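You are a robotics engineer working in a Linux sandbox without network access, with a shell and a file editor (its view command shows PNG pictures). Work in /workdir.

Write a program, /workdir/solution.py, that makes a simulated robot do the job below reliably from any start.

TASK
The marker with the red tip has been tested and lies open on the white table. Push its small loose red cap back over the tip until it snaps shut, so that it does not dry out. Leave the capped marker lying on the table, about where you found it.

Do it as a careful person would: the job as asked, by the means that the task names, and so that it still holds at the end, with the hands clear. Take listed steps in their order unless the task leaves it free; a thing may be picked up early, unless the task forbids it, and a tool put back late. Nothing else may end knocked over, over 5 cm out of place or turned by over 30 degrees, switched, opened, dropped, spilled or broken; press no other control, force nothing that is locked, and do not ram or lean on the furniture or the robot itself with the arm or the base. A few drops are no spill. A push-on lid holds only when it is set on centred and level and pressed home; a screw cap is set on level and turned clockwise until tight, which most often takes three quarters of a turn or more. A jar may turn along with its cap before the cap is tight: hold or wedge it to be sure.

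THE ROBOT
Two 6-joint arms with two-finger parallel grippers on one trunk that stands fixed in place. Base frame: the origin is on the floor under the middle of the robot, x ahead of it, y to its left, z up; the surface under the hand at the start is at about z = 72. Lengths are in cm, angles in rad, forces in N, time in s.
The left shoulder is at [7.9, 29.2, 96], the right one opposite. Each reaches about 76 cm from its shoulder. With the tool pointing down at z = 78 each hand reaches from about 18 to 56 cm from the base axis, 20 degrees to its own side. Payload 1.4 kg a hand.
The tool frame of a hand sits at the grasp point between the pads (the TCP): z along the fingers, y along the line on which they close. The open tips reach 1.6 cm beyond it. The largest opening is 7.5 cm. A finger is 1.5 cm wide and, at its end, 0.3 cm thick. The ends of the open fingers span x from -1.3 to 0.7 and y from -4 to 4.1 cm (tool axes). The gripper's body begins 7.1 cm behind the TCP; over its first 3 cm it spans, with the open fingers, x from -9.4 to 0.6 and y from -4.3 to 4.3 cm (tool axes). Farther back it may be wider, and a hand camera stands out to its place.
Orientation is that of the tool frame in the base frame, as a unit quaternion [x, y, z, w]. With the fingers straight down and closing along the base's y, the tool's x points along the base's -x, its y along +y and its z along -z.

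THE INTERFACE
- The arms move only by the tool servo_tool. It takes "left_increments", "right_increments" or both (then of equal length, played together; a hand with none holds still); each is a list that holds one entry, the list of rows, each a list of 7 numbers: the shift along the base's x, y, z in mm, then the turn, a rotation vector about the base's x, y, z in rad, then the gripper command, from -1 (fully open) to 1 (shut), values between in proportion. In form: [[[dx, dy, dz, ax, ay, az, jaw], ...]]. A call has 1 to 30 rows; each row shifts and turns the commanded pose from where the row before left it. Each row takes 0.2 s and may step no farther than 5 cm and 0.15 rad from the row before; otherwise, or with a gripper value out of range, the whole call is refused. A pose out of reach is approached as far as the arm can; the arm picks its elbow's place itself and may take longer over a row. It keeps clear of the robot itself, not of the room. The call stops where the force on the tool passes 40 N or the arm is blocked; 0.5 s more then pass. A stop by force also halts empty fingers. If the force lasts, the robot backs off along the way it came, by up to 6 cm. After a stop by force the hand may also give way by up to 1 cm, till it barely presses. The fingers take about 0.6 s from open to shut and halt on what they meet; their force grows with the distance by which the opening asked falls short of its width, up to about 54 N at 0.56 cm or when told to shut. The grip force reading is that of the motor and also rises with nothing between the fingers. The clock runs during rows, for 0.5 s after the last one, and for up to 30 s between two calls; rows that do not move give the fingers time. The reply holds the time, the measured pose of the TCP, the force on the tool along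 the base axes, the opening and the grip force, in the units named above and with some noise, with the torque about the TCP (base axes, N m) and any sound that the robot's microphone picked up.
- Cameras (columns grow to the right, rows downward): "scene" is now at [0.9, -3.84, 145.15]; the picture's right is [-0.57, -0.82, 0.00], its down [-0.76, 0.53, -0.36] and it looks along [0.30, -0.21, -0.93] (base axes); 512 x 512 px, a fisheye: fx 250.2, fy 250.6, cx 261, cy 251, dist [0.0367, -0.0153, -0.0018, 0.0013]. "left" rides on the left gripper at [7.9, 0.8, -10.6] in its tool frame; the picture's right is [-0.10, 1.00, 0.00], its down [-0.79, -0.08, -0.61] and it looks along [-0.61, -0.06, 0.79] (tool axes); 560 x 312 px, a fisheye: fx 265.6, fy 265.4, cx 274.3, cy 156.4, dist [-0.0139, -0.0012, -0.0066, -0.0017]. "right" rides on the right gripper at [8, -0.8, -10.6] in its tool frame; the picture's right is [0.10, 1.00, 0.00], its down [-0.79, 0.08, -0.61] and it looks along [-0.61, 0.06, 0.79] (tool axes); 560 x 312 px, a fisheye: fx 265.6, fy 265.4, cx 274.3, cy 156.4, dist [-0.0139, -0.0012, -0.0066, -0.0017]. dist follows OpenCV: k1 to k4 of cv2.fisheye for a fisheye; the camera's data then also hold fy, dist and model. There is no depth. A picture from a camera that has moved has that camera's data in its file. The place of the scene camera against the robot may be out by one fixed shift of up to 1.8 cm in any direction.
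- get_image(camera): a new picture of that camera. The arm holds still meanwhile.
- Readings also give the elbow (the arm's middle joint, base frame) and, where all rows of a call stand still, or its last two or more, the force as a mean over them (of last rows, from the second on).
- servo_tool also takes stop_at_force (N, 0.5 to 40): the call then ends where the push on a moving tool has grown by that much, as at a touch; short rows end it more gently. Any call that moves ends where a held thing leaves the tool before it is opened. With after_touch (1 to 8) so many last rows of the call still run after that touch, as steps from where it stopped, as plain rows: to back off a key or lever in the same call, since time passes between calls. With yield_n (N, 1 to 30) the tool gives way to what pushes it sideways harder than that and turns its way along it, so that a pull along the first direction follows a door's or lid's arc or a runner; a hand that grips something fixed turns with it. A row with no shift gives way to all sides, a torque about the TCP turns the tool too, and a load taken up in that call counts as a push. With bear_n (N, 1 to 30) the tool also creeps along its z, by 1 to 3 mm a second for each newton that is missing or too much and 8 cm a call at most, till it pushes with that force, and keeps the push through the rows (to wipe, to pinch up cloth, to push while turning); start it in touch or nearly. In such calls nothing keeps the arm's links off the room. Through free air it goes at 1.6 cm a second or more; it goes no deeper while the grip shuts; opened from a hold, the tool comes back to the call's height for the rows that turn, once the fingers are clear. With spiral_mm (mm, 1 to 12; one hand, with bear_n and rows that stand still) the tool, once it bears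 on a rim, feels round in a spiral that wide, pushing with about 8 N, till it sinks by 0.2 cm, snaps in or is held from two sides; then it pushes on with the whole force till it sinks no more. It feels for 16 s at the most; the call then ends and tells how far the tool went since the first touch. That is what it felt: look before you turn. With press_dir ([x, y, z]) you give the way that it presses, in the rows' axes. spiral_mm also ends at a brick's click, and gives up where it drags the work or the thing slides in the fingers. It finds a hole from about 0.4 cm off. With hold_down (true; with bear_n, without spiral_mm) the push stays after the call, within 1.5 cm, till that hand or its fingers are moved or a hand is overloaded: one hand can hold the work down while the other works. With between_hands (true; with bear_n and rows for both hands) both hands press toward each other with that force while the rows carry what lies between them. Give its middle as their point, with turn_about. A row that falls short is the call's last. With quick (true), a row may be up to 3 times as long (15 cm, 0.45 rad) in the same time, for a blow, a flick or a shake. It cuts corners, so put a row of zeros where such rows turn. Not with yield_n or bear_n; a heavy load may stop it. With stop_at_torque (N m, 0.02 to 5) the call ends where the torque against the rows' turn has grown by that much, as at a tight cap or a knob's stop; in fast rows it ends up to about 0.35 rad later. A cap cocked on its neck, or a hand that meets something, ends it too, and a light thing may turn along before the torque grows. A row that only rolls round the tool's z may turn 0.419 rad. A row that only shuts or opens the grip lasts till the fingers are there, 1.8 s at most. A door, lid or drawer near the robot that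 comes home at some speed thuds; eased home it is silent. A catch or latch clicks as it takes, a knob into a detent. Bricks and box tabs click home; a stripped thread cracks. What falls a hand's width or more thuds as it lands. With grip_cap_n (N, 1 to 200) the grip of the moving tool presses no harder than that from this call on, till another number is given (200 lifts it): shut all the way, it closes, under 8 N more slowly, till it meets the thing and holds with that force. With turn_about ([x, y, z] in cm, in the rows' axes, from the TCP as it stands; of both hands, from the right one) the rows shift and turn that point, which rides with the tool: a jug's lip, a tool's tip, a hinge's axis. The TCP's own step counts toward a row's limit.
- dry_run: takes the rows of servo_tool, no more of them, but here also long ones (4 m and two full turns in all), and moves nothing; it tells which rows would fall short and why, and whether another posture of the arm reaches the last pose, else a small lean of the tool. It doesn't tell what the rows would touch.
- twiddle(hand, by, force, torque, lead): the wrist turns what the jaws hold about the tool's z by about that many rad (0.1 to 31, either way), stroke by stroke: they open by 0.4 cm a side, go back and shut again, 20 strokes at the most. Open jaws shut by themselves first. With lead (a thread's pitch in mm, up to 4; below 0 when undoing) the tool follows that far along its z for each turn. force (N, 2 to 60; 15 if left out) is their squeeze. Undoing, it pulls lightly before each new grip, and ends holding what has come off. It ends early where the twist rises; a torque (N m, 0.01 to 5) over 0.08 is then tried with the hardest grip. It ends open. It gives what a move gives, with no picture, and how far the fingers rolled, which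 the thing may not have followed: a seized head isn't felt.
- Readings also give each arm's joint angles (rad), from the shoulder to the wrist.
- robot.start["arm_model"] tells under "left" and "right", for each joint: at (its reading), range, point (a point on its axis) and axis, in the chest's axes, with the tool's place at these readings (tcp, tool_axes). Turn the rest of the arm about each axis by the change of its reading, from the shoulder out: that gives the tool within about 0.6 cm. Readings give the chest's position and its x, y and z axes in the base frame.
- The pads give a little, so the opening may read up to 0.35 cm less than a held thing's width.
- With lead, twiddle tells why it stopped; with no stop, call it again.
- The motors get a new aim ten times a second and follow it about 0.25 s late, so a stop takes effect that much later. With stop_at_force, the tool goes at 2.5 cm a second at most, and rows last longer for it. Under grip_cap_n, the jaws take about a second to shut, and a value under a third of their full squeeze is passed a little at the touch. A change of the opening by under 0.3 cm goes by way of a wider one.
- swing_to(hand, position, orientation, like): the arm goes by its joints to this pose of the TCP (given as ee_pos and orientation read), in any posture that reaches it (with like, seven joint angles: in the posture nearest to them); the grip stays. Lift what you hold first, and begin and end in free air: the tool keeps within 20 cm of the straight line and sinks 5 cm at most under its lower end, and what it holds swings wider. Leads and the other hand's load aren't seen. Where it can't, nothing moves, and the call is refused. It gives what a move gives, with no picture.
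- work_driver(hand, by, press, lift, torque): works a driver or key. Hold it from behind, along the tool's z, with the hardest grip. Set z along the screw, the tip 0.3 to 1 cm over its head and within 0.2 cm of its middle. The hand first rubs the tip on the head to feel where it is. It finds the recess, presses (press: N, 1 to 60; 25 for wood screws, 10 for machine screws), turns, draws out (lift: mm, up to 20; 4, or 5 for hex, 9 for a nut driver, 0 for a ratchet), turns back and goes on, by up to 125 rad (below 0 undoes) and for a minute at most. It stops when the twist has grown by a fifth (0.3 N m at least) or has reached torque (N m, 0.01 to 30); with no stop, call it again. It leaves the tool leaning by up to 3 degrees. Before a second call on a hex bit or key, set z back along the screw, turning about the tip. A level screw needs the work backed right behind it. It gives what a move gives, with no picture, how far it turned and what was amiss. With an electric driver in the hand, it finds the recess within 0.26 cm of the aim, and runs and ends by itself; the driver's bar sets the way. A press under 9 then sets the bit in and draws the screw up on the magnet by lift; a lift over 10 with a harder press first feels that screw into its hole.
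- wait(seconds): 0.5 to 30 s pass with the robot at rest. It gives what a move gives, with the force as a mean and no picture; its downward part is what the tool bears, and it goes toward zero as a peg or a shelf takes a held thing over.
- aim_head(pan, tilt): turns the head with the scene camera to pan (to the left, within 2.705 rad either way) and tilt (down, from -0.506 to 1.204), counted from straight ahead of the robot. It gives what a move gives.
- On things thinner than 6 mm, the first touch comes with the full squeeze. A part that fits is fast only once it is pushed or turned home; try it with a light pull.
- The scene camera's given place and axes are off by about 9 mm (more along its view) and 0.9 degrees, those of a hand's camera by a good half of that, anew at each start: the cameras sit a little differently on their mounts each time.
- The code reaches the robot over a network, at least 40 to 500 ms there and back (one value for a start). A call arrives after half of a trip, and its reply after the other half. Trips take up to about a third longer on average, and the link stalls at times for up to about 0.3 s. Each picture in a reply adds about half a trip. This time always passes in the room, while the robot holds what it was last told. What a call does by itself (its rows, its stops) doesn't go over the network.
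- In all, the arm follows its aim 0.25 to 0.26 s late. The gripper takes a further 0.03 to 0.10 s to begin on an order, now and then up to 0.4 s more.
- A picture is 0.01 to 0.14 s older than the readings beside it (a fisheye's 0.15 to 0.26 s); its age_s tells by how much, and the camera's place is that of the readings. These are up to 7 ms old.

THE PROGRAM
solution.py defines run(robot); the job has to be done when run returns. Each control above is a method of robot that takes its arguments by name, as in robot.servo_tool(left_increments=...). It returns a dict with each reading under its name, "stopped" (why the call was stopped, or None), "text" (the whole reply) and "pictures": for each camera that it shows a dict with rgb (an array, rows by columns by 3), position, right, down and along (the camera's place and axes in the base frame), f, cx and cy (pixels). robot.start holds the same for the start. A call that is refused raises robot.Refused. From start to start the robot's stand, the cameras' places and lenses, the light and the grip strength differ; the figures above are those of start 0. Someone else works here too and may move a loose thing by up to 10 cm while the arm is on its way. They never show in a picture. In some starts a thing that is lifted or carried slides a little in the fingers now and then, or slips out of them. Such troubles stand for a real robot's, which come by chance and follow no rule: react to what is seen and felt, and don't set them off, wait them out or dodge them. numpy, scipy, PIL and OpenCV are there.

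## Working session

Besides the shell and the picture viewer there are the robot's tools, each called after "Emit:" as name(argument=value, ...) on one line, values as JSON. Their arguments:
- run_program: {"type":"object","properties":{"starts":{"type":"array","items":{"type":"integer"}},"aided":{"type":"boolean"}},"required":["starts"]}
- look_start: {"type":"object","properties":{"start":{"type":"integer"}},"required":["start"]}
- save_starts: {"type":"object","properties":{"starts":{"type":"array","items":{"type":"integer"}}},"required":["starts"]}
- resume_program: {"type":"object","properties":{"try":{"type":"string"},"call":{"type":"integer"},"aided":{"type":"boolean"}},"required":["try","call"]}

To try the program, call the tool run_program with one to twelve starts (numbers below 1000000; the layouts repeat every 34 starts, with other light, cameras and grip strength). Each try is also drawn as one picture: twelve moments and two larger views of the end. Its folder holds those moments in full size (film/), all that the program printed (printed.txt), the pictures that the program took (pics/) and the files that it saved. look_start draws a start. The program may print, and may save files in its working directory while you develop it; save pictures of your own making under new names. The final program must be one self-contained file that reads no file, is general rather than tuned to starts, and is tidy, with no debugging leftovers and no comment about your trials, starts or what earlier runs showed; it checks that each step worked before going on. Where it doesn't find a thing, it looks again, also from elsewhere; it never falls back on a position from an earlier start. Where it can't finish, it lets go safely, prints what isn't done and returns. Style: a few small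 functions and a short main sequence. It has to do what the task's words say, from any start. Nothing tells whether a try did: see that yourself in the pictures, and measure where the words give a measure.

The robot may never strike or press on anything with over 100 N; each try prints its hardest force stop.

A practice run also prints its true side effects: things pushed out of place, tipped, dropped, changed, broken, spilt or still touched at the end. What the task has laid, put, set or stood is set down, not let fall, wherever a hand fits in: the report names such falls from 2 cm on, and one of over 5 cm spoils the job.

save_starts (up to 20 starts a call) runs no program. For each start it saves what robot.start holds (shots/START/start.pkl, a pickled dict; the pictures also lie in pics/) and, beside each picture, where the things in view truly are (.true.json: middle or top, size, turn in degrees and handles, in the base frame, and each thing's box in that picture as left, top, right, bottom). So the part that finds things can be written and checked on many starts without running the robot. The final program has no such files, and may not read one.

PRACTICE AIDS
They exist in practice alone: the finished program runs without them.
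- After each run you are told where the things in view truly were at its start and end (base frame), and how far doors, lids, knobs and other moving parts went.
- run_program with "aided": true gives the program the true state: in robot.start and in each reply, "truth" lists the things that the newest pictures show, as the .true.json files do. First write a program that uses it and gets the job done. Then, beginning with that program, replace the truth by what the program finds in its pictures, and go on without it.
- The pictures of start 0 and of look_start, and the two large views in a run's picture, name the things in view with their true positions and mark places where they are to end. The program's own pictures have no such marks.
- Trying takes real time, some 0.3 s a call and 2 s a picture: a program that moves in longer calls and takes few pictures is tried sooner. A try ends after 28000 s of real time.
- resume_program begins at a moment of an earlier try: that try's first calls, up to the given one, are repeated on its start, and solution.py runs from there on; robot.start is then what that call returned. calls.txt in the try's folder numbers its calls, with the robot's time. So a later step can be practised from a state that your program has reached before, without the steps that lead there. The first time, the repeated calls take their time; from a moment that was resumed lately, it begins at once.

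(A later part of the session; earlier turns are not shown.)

Emit:
run_program(starts=[64300,64301,64302,64303,64304,64305,64306,64307,64308,64309,64310,64311])

```text
start 64300: the program ran to its end; ended at 120 s after 108 calls; force stops 0; side effects: none; picture: runs/034_start64300/film.png
truly, at the start (base frame, cm): marker middle [36.4, -15.0, 72.8], turned -90.0 degrees; marker cap middle [43.0, -1.0, 73.7], turned -90.0 degrees; refill pot cap middle [45.5, -32.5, 77.2], turned -2.0 degrees; ink refill pot middle [45.5, -32.5, 74.8], turned -2.0 degrees; refill pot cap middle [46.0, -40.5, 77.2], turned -16.0 degrees; ruler middle [43.8, 19.0, 72.1], turned -88.0 degrees; ink refill pot middle [46.0, -40.5, 74.8], turned -16.0 degrees; refill pot cap middle [45.0, -48.5, 77.2], turned -32.0 degrees; ink refill pot middle [45.0, -48.5, 74.8], turned -32.0 degrees
truly, at the end (base frame, cm): marker middle [36.4, -15.3, 72.8], turned -91.0 degrees; marker cap middle [30.9, -15.2, 72.9], turned 88.0 degrees; refill pot cap middle [45.5, -32.5, 77.2], turned -2.0 degrees; ink refill pot middle [45.5, -32.5, 74.8], turned -2.0 degrees; ruler middle [43.8, 19.0, 72.1], turned -88.0 degrees; refill pot cap middle [46.0, -40.5, 77.2], turned -16.0 degrees; ink refill pot middle [46.0, -40.5, 74.8], turned -16.0 degrees; refill pot cap middle [45.0, -48.5, 77.2], turned -32.0 degrees; ink refill pot middle [45.0, -48.5, 74.8], turned -32.0 degrees; marker cap middle [42.8, 46.8, 73.2], turned 178.0 degrees; marker cap middle [49.1, 46.8, 73.2], turned 2.0 degrees; paper strip middle [68.1, 17.6, 72.4], its own corners [[53.2, 22.2, 72.0], [53.3, 12.9, 73.8], [83.0, 13.2, 73.3], [82.9, 22.6, 72.0]], 100% lying open; marker middle [45.8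, 51.7, 73.1], turned -2.0 degrees; marker middle [42.8, 52.3, 73.1], turned 178.0 degrees; tray of untested markers middle [47.5, 52.0, 72.7], turned -90.0 degrees; marker middle [49.1, 52.3, 73.1], turned 2.0 degrees
The marker is capped and lies where it was found.

start 64301: the program ran to its end; ended at 114 s after 108 calls; force stops 0; side effects: none; picture: runs/034_start64301/film.png
truly, at the start (base frame, cm): marker middle [41.4, -10.0, 72.8], turned -90.0 degrees; marker cap middle [48.0, 4.0, 73.7], turned -90.0 degrees; ruler middle [48.8, 24.0, 72.1], turned -88.0 degrees; refill pot cap middle [50.5, -27.5, 77.2], turned -2.0 degrees; ink refill pot middle [50.5, -27.5, 74.8], turned -2.0 degrees; refill pot cap middle [51.0, -35.5, 77.2], turned -16.0 degrees; ink refill pot middle [51.0, -35.5, 74.8], turned -16.0 degrees; refill pot cap middle [50.0, -43.5, 77.2], turned -32.0 degrees; ink refill pot middle [50.0, -43.5, 74.8], turned -32.0 degrees; paper strip middle [73.1, 22.6, 72.4], its own corners [[58.2, 27.2, 72.0], [58.3, 17.9, 73.8], [88.0, 18.2, 73.3], [87.9, 27.6, 72.0]], 100% lying open; marker cap middle [47.8, 51.8, 73.2], turned 178.0 degrees
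truly, at the end (base frame, cm): marker middle [41.6, -10.4, 72.8], turned -91.0 degrees; marker cap middle [36.1, -10.4, 72.9], turned 89.0 degrees; refill pot cap middle [50.5, -27.5, 77.2], turned -2.0 degrees; ink refill pot middle [50.5, -27.5, 74.8], turned -2.0 degrees; ruler middle [48.8, 24.0, 72.1], turned -88.0 degrees; refill pot cap middle [51.0, -35.5, 77.2], turned -16.0 degrees; ink refill pot middle [51.0, -35.5, 74.8], turned -16.0 degrees; refill pot cap middle [50.0, -43.5, 77.2], turned -32.0 degrees; ink refill pot middle [50.0, -43.5, 74.8], turned -32.0 degrees; marker cap middle [47.8, 51.8, 73.2], turned 178.0 degrees; marker cap middle [54.1, 51.8, 73.2], turned 2.0 degrees; paper strip middle [73.1, 22.6, 72.4], its own corners [[58.2, 27.2, 72.0], [58.3, 17.9, 73.8], [88.0, 18.2, 73.3], [87.9, 27.6, 72.0]], 100% lying open
The marker is capped and lies where it was found.

start 64302: the program ran to its end; ended at 120 s after 106 calls; force stops 0; side effects: none; picture: runs/034_start64302/film.png
truly, at the start (base frame, cm): marker middle [31.4, -10.0, 72.8], turned -90.0 degrees; refill pot cap middle [40.5, -27.5, 77.2], turned -2.0 degrees; ink refill pot middle [40.5, -27.5, 74.8], turned -2.0 degrees; marker cap middle [38.0, 4.0, 73.7], turned -90.0 degrees; refill pot cap middle [41.0, -35.5, 77.2], turned -16.0 degrees; ruler middle [38.8, 24.0, 72.1], turned -88.0 degrees; ink refill pot middle [41.0, -35.5, 74.8], turned -16.0 degrees; refill pot cap middle [40.0, -43.5, 77.2], turned -32.0 degrees; ink refill pot middle [40.0, -43.5, 74.8], turned -32.0 degrees; paper strip middle [63.1, 22.6, 72.4], its own corners [[48.2, 27.2, 72.0], [48.3, 17.9, 73.8], [78.0, 18.2, 73.3], [77.9, 27.6, 72.0]], 100%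 lying open
truly, at the end (base frame, cm): marker middle [31.4, -9.9, 72.8], turned -89.0 degrees; marker cap middle [25.9, -10.0, 72.9], turned 91.0 degrees; ruler middle [38.8, 24.0, 72.1], turned -88.0 degrees; refill pot cap middle [40.5, -27.5, 77.2], turned -2.0 degrees; ink refill pot middle [40.5, -27.5, 74.8], turned -2.0 degrees; refill pot cap middle [41.0, -35.5, 77.2], turned -16.0 degrees; ink refill pot middle [41.0, -35.5, 74.8], turned -16.0 degrees; refill pot cap middle [40.0, -43.5, 77.2], turned -32.0 degrees; ink refill pot middle [40.0, -43.5, 74.8], turned -32.0 degrees; paper strip middle [63.1, 22.6, 72.4], its own corners [[48.2, 27.2, 72.0], [48.3, 17.9, 73.8], [78.0, 18.2, 73.3], [77.9, 27.6, 72.0]], 100% lying open; marker cap middle [37.8, 51.8, 73.2], turned 178.0 degrees; marker cap middle [44.1, 51.8, 73.2], turned 2.0 degrees; marker middle [40.8, 56.7, 73.1], turned -2.0 degrees
The marker is capped and lies where it was found.

start 64303: the program ran to its end; ended at 142 s after 110 calls; force stops 0; side effects: none; picture: runs/034_start64303/film.png
truly, at the start (base frame, cm): marker middle [36.4, -10.0, 72.8], turned -90.0 degrees; refill pot cap middle [45.5, -27.5, 77.2], turned -2.0 degrees; ink refill pot middle [45.5, -27.5, 74.8], turned -2.0 degrees; refill pot cap middle [46.0, -35.5, 77.2], turned -16.0 degrees; ink refill pot middle [46.0, -35.5, 74.8], turned -16.0 degrees; refill pot cap middle [45.0, -43.5, 77.2], turned -32.0 degrees; marker cap middle [43.0, 4.0, 73.7], turned -90.0 degrees; ink refill pot middle [45.0, -43.5, 74.8], turned -32.0 degrees; ruler middle [43.8, 24.0, 72.1], turned -88.0 degrees
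truly, at the end (base frame, cm): marker middle [36.5, -9.5, 72.8], turned -89.0 degrees; marker cap middle [31.0, -9.6, 72.9], turned 90.0 degrees; refill pot cap middle [45.5, -27.5, 77.2], turned -2.0 degrees; ink refill pot middle [45.5, -27.5, 74.8], turned -2.0 degrees; ruler middle [43.8, 24.0, 72.1], turned -88.0 degrees; refill pot cap middle [46.0, -35.5, 77.2], turned -16.0 degrees; ink refill pot middle [46.0, -35.5, 74.8], turned -16.0 degrees; refill pot cap middle [45.0, -43.5, 77.2], turned -32.0 degrees; ink refill pot middle [45.0, -43.5, 74.8], turned -32.0 degrees; paper strip middle [68.1, 22.6, 72.4], its own corners [[53.2, 27.2, 72.0], [53.3, 17.9, 73.8], [83.0, 18.2, 73.3], [82.9, 27.6, 72.0]], 100% lying open; marker cap middle [42.8, 51.8, 73.2], turned 178.0 degrees; marker cap middle [49.1, 51.8, 73.2], turned 2.0 degrees; marker middle [45.8, 56.7, 73.1], turned -2.0 degrees
The marker is capped and lies where it was found.

start 64304: the program ran to its end; ended at 116 s after 110 calls; force stops 0; side effects: none; picture: runs/034_start64304/film.png
truly, at the start (base frame, cm): marker middle [36.4, -15.0, 72.8], turned -90.0 degrees; ruler middle [43.8, 19.0, 72.1], turned -88.0 degrees; marker cap middle [43.0, -1.0, 73.7], turned -90.0 degrees; refill pot cap middle [45.5, -32.5, 77.2], turned -2.0 degrees; ink refill pot middle [45.5, -32.5, 74.8], turned -2.0 degrees; refill pot cap middle [46.0, -40.5, 77.2], turned -16.0 degrees; ink refill pot middle [46.0, -40.5, 74.8], turned -16.0 degrees; refill pot cap middle [45.0, -48.5, 77.2], turned -32.0 degrees; paper strip middle [68.1, 17.6, 72.4], its own corners [[53.2, 22.2, 72.0], [53.3, 12.9, 73.8], [83.0, 13.2, 73.3], [82.9, 22.6, 72.0]], 100% lying open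; ink refill pot middle [45.0, -48.5, 74.8], turned -32.0 degrees; marker cap middle [42.8, 46.8, 73.2], turned 178.0 degrees; marker cap middle [49.1, 46.8, 73.2], turned 2.0 degrees; marker middle [45.8, 51.7, 73.1], turned -2.0 degrees
truly, at the end (base frame, cm): marker middle [36.2, -15.9, 72.8], turned -91.0 degrees; marker cap middle [30.7, -15.8, 72.9], turned 88.0 degrees; refill pot cap middle [45.5, -32.5, 77.2], turned -2.0 degrees; ruler middle [43.8, 19.0, 72.1], turned -88.0 degrees; ink refill pot middle [45.5, -32.5, 74.8], turned -2.0 degrees; refill pot cap middle [46.0, -40.5, 77.2], turned -16.0 degrees; ink refill pot middle [46.0, -40.5, 74.8], turned -16.0 degrees; refill pot cap middle [45.0, -48.5, 77.2], turned -32.0 degrees; ink refill pot middle [45.0, -48.5, 74.8], turned -32.0 degrees; marker cap middle [42.8, 46.8, 73.2], turned 178.0 degrees; marker cap middle [49.1, 46.8, 73.2], turned 2.0 degrees; paper strip middle [68.1, 17.6, 72.4], its own corners [[53.2, 22.2, 72.0], [53.3, 12.9, 73.8], [83.0, 13.2, 73.3], [82.9, 22.6, 72.0]], 100% lying open; marker middle [45.8, 51.7, 73.1], turned -2.0 degrees; marker middle [42.8, 52.3, 73.1], turned 178.0 degrees; tray of untested markers middle [47.5, 52.0, 72.7], turned -90.0 degrees; marker middle [49.1, 52.3, 73.1], turned 2.0 degrees
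The marker is capped and lies where it was found.

start 64305: the program ran to its end; ended at 121 s after 107 calls; force stops 0; side effects: none; picture: runs/034_start64305/film.png
truly, at the start (base frame, cm): marker middle [41.4, -10.0, 72.8], turned -90.0 degrees; marker cap middle [48.0, 4.0, 73.7], turned -90.0 degrees; refill pot cap middle [50.0, -43.5, 77.2], turned -32.0 degrees; ruler middle [48.8, 24.0, 72.1], turned -88.0 degrees; ink refill pot middle [50.0, -43.5, 74.8], turned -32.0 degrees; refill pot cap middle [51.0, -35.5, 77.2], turned -16.0 degrees; ink refill pot middle [51.0, -35.5, 74.8], turned -16.0 degrees; refill pot cap middle [50.5, -27.5, 77.2], turned -2.0 degrees; ink refill pot middle [50.5, -27.5, 74.8], turned -2.0 degrees
truly, at the end (base frame, cm): marker middle [41.7, -9.5, 72.8], turned -89.0 degrees; marker cap middle [36.2, -9.5, 72.9], turned 90.0 degrees; refill pot cap middle [50.5, -27.5, 77.2], turned -2.0 degrees; ink refill pot middle [50.5, -27.5, 74.8], turned -2.0 degrees; ruler middle [48.8, 24.0, 72.1], turned -88.0 degrees; refill pot cap middle [51.0, -35.5, 77.2], turned -16.0 degrees; ink refill pot middle [51.0, -35.5, 74.8], turned -16.0 degrees; refill pot cap middle [50.0, -43.5, 77.2], turned -32.0 degrees; ink refill pot middle [50.0, -43.5, 74.8], turned -32.0 degrees; marker cap middle [47.8, 51.8, 73.2], turned 178.0 degrees; marker cap middle [54.1, 51.8, 73.2], turned 2.0 degrees; paper strip middle [73.1, 22.6, 72.4], its own corners [[58.2, 27.2, 72.0], [58.3, 17.9, 73.8], [88.0, 18.2, 73.3], [87.9, 27.6, 72.0]], 100% lying open
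The marker is capped and lies where it was found.

start 64306: the program ran to its end; ended at 136 s after 110 calls; force stops 0; side effects: none; picture: runs/034_start64306/film.png
truly, at the start (base frame, cm): marker middle [31.4, -10.0, 72.8], turned -90.0 degrees; refill pot cap middle [40.5, -27.5, 77.2], turned -2.0 degrees; marker cap middle [38.0, 4.0, 73.7], turned -90.0 degrees; ink refill pot middle [40.5, -27.5, 74.8], turned -2.0 degrees; ruler middle [38.8, 24.0, 72.1], turned -88.0 degrees; refill pot cap middle [41.0, -35.5, 77.2], turned -16.0 degrees; ink refill pot middle [41.0, -35.5, 74.8], turned -16.0 degrees; refill pot cap middle [40.0, -43.5, 77.2], turned -32.0 degrees; ink refill pot middle [40.0, -43.5, 74.8], turned -32.0 degrees; paper strip middle [63.1, 22.6, 72.4], its own corners [[48.2, 27.2, 72.0], [48.3, 17.9, 73.8], [78.0, 18.2, 73.3], [77.9, 27.6, 72.0]], 100% lying open
truly, at the end (base frame, cm): marker middle [31.4, -9.8, 72.8], turned -90.0 degrees; marker cap middle [25.8, -9.8, 72.9], turned 89.0 degrees; refill pot cap middle [40.5, -27.5, 77.2], turned -2.0 degrees; ruler middle [38.8, 24.0, 72.1], turned -88.0 degrees; ink refill pot middle [40.5, -27.5, 74.8], turned -2.0 degrees; refill pot cap middle [41.0, -35.5, 77.2], turned -16.0 degrees; ink refill pot middle [41.0, -35.5, 74.8], turned -16.0 degrees; refill pot cap middle [40.0, -43.5, 77.2], turned -32.0 degrees; ink refill pot middle [40.0, -43.5, 74.8], turned -32.0 degrees; paper strip middle [63.1, 22.6, 72.4], its own corners [[48.2, 27.2, 72.0], [48.3, 17.9, 73.8], [78.0, 18.2, 73.3], [77.9, 27.6, 72.0]], 100% lying open; marker cap middle [37.8, 51.8, 73.2], turned 178.0 degrees; marker cap middle [44.1, 51.8, 73.2], turned 2.0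 degrees; marker middle [40.8, 56.7, 73.1], turned -2.0 degrees
The marker is capped and lies where it was found.

start 64307: the program ran to its end; ended at 140 s after 121 calls; force stops 0; side effects: none; picture: runs/034_start64307/film.png
truly, at the start (base frame, cm): marker middle [36.4, -10.0, 72.8], turned -90.0 degrees; refill pot cap middle [45.5, -27.5, 77.2], turned -2.0 degrees; marker cap middle [43.0, 4.0, 73.7], turned -90.0 degrees; ink refill pot middle [45.5, -27.5, 74.8], turned -2.0 degrees; refill pot cap middle [46.0, -35.5, 77.2], turned -16.0 degrees; ruler middle [43.8, 24.0, 72.1], turned -88.0 degrees; ink refill pot middle [46.0, -35.5, 74.8], turned -16.0 degrees; refill pot cap middle [45.0, -43.5, 77.2], turned -32.0 degrees; ink refill pot middle [45.0, -43.5, 74.8], turned -32.0 degrees
truly, at the end (base frame, cm): marker middle [36.3, -9.5, 72.8], turned -91.0 degrees; marker cap middle [30.7, -9.4, 72.9], turned 89.0 degrees; refill pot cap middle [45.5, -27.5, 77.2], turned -2.0 degrees; ink refill pot middle [45.5, -27.5, 74.8], turned -2.0 degrees; ruler middle [43.8, 24.0, 72.1], turned -88.0 degrees; refill pot cap middle [46.0, -35.5, 77.2], turned -16.0 degrees; ink refill pot middle [46.0, -35.5, 74.8], turned -16.0 degrees; refill pot cap middle [45.0, -43.5, 77.2], turned -32.0 degrees; ink refill pot middle [45.0, -43.5, 74.8], turned -32.0 degrees; paper strip middle [68.1, 22.6, 72.4], its own corners [[53.2, 27.2, 72.0], [53.3, 17.9, 73.8], [83.0, 18.2, 73.3], [82.9, 27.6, 72.0]], 100% lying open; marker cap middle [42.8, 51.8, 73.2], turned 178.0 degrees; marker cap middle [49.1, 51.8, 73.2], turned 2.0 degrees; marker middle [45.8, 56.7, 73.1], turned -2.0 degrees
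The marker is capped and lies where it was found.

start 64308: the program ran to its end; ended at 144 s after 115 calls; force stops 0; side effects: none; picture: runs/034_start64308/film.png
truly, at the start (base frame, cm): marker middle [36.4, -15.0, 72.8], turned -90.0 degrees; refill pot cap middle [45.5, -32.5, 77.2], turned -2.0 degrees; ink refill pot middle [45.5, -32.5, 74.8], turned -2.0 degrees; refill pot cap middle [46.0, -40.5, 77.2], turned -16.0 degrees; marker cap middle [43.0, -1.0, 73.7], turned -90.0 degrees; ink refill pot middle [46.0, -40.5, 74.8], turned -16.0 degrees; refill pot cap middle [45.0, -48.5, 77.2], turned -32.0 degrees; ruler middle [43.8, 19.0, 72.1], turned -88.0 degrees; ink refill pot middle [45.0, -48.5, 74.8], turned -32.0 degrees
truly, at the end (base frame, cm): marker middle [36.3, -15.0, 72.8], turned -90.0 degrees; marker cap middle [30.8, -14.9, 72.9], turned 89.0 degrees; refill pot cap middle [45.5, -32.5, 77.2], turned -2.0 degrees; ruler middle [43.8, 19.0, 72.1], turned -88.0 degrees; ink refill pot middle [45.5, -32.5, 74.8], turned -2.0 degrees; refill pot cap middle [46.0, -40.5, 77.2], turned -16.0 degrees; ink refill pot middle [46.0, -40.5, 74.8], turned -16.0 degrees; refill pot cap middle [45.0, -48.5, 77.2], turned -32.0 degrees; ink refill pot middle [45.0, -48.5, 74.8], turned -32.0 degrees; marker cap middle [42.8, 46.8, 73.2], turned 178.0 degrees; marker cap middle [49.1, 46.8, 73.2], turned 2.0 degrees; paper strip middle [68.1, 17.6, 72.4], its own corners [[53.2, 22.2, 72.0], [53.3, 12.9, 73.8], [83.0, 13.2, 73.3], [82.9, 22.6, 72.0]], 100% lying open; marker middle [45.8, 51.7, 73.1], turned -2.0 degrees; marker middle [42.8, 52.3, 73.1], turned 178.0 degrees; tray of untested markers middle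 [47.5, 52.0, 72.7], turned -90.0 degrees; marker middle [49.1, 52.3, 73.1], turned 2.0 degrees
The marker is capped and lies where it was found.

start 64309: the program ran to its end; ended at 142 s after 130 calls; force stops 0; side effects: none; picture: runs/034_start64309/film.png
truly, at the start (base frame, cm): marker middle [41.4, -10.0, 72.8], turned -90.0 degrees; refill pot cap middle [50.5, -27.5, 77.2], turned -2.0 degrees; ink refill pot middle [50.5, -27.5, 74.8], turned -2.0 degrees; refill pot cap middle [51.0, -35.5, 77.2], turned -16.0 degrees; marker cap middle [48.0, 4.0, 73.7], turned -90.0 degrees; ink refill pot middle [51.0, -35.5, 74.8], turned -16.0 degrees; ruler middle [48.8, 24.0, 72.1], turned -88.0 degrees; refill pot cap middle [50.0, -43.5, 77.2], turned -32.0 degrees; ink refill pot middle [50.0, -43.5, 74.8], turned -32.0 degrees
truly, at the end (base frame, cm): marker middle [41.8, -9.5, 72.8], turned -90.0 degrees; marker cap middle [36.2, -9.4, 72.9], turned 89.0 degrees; refill pot cap middle [50.5, -27.5, 77.2], turned -2.0 degrees; ink refill pot middle [50.5, -27.5, 74.8], turned -2.0 degrees; ruler middle [48.8, 24.0, 72.1], turned -88.0 degrees; refill pot cap middle [51.0, -35.5, 77.2], turned -16.0 degrees; ink refill pot middle [51.0, -35.5, 74.8], turned -16.0 degrees; refill pot cap middle [50.0, -43.5, 77.2], turned -32.0 degrees; ink refill pot middle [50.0, -43.5, 74.8], turned -32.0 degrees; marker cap middle [47.8, 51.8, 73.2], turned 178.0 degrees; paper strip middle [73.1, 22.6, 72.4], its own corners [[58.2, 27.2, 72.0], [58.3, 17.9, 73.8], [88.0, 18.2, 73.3], [87.9, 27.6, 72.0]], 100% lying open; marker cap middle [54.1, 51.8, 73.2], turned 2.0 degrees
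The marker is capped and lies where it was found.

start 64310: the program ran to its end; ended at 139 s after 124 calls; force stops 0; side effects: none; picture: runs/034_start64310/film.png
truly, at the start (base frame, cm): marker middle [31.4, -10.0, 72.8], turned -90.0 degrees; refill pot cap middle [40.5, -27.5, 77.2], turned -2.0 degrees; marker cap middle [38.0, 4.0, 73.7], turned -90.0 degrees; ink refill pot middle [40.5, -27.5, 74.8], turned -2.0 degrees; ruler middle [38.8, 24.0, 72.1], turned -88.0 degrees; refill pot cap middle [41.0, -35.5, 77.2], turned -16.0 degrees; ink refill pot middle [41.0, -35.5, 74.8], turned -16.0 degrees; refill pot cap middle [40.0, -43.5, 77.2], turned -32.0 degrees; ink refill pot middle [40.0, -43.5, 74.8], turned -32.0 degrees; paper strip middle [63.1, 22.6, 72.4], its own corners [[48.2, 27.2, 72.0], [48.3, 17.9, 73.8], [78.0, 18.2, 73.3], [77.9, 27.6, 72.0]], 100% lying open
truly, at the end (base frame, cm): marker middle [31.3, -9.9, 72.8], turned -90.0 degrees; marker cap middle [25.7, -9.9, 72.9], turned 90.0 degrees; ruler middle [38.8, 24.0, 72.1], turned -88.0 degrees; refill pot cap middle [40.5, -27.5, 77.2], turned -2.0 degrees; ink refill pot middle [40.5, -27.5, 74.8], turned -2.0 degrees; refill pot cap middle [41.0, -35.5, 77.2], turned -16.0 degrees; ink refill pot middle [41.0, -35.5, 74.8], turned -16.0 degrees; paper strip middle [63.1, 22.6, 72.4], its own corners [[48.2, 27.2, 72.0], [48.3, 17.9, 73.8], [78.0, 18.2, 73.3], [77.9, 27.6, 72.0]], 100% lying open; refill pot cap middle [40.0, -43.5, 77.2], turned -32.0 degrees; ink refill pot middle [40.0, -43.5, 74.8], turned -32.0 degrees; marker cap middle [44.1, 51.8, 73.2], turned 2.0 degrees; tray of untested markers middle [42.5, 57.0, 72.7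], turned -90.0 degrees
The marker is capped and lies where it was found.

start 64311: the program ran to its end; ended at 113 s after 105 calls; force stops 0; side effects: none; picture: runs/034_start64311/film.png
truly, at the start (base frame, cm): marker middle [36.4, -10.0, 72.8], turned -90.0 degrees; refill pot cap middle [45.5, -27.5, 77.2], turned -2.0 degrees; ink refill pot middle [45.5, -27.5, 74.8], turned -2.0 degrees; refill pot cap middle [46.0, -35.5, 77.2], turned -16.0 degrees; marker cap middle [43.0, 4.0, 73.7], turned -90.0 degrees; ink refill pot middle [46.0, -35.5, 74.8], turned -16.0 degrees; ruler middle [43.8, 24.0, 72.1], turned -88.0 degrees; refill pot cap middle [45.0, -43.5, 77.2], turned -32.0 degrees; ink refill pot middle [45.0, -43.5, 74.8], turned -32.0 degrees; paper strip middle [68.1, 22.6, 72.4], its own corners [[53.2, 27.2, 72.0], [53.3, 17.9, 73.8], [83.0, 18.2, 73.3], [82.9, 27.6, 72.0]], 100% lying open
truly, at the end (base frame, cm): marker middle [36.3, -9.8, 72.8], turned -91.0 degrees; marker cap middle [30.8, -9.7, 72.9], turned 89.0 degrees; refill pot cap middle [45.5, -27.5, 77.2], turned -2.0 degrees; ink refill pot middle [45.5, -27.5, 74.8], turned -2.0 degrees; ruler middle [43.8, 24.0, 72.1], turned -88.0 degrees; refill pot cap middle [46.0, -35.5, 77.2], turned -16.0 degrees; ink refill pot middle [46.0, -35.5, 74.8], turned -16.0 degrees; refill pot cap middle [45.0, -43.5, 77.2], turned -32.0 degrees; ink refill pot middle [45.0, -43.5, 74.8], turned -32.0 degrees; paper strip middle [68.1, 22.6, 72.4], its own corners [[53.2, 27.2, 72.0], [53.3, 17.9, 73.8], [83.0, 18.2, 73.3], [82.9, 27.6, 72.0]], 100% lying open; marker cap middle [42.8, 51.8, 73.2], turned 178.0 degrees; marker cap middle [49.1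, 51.8, 73.2], turned 2.0 degrees; marker middle [45.8, 56.7, 73.1], turned -2.0 degrees
The marker is capped and lies where it was found.
```

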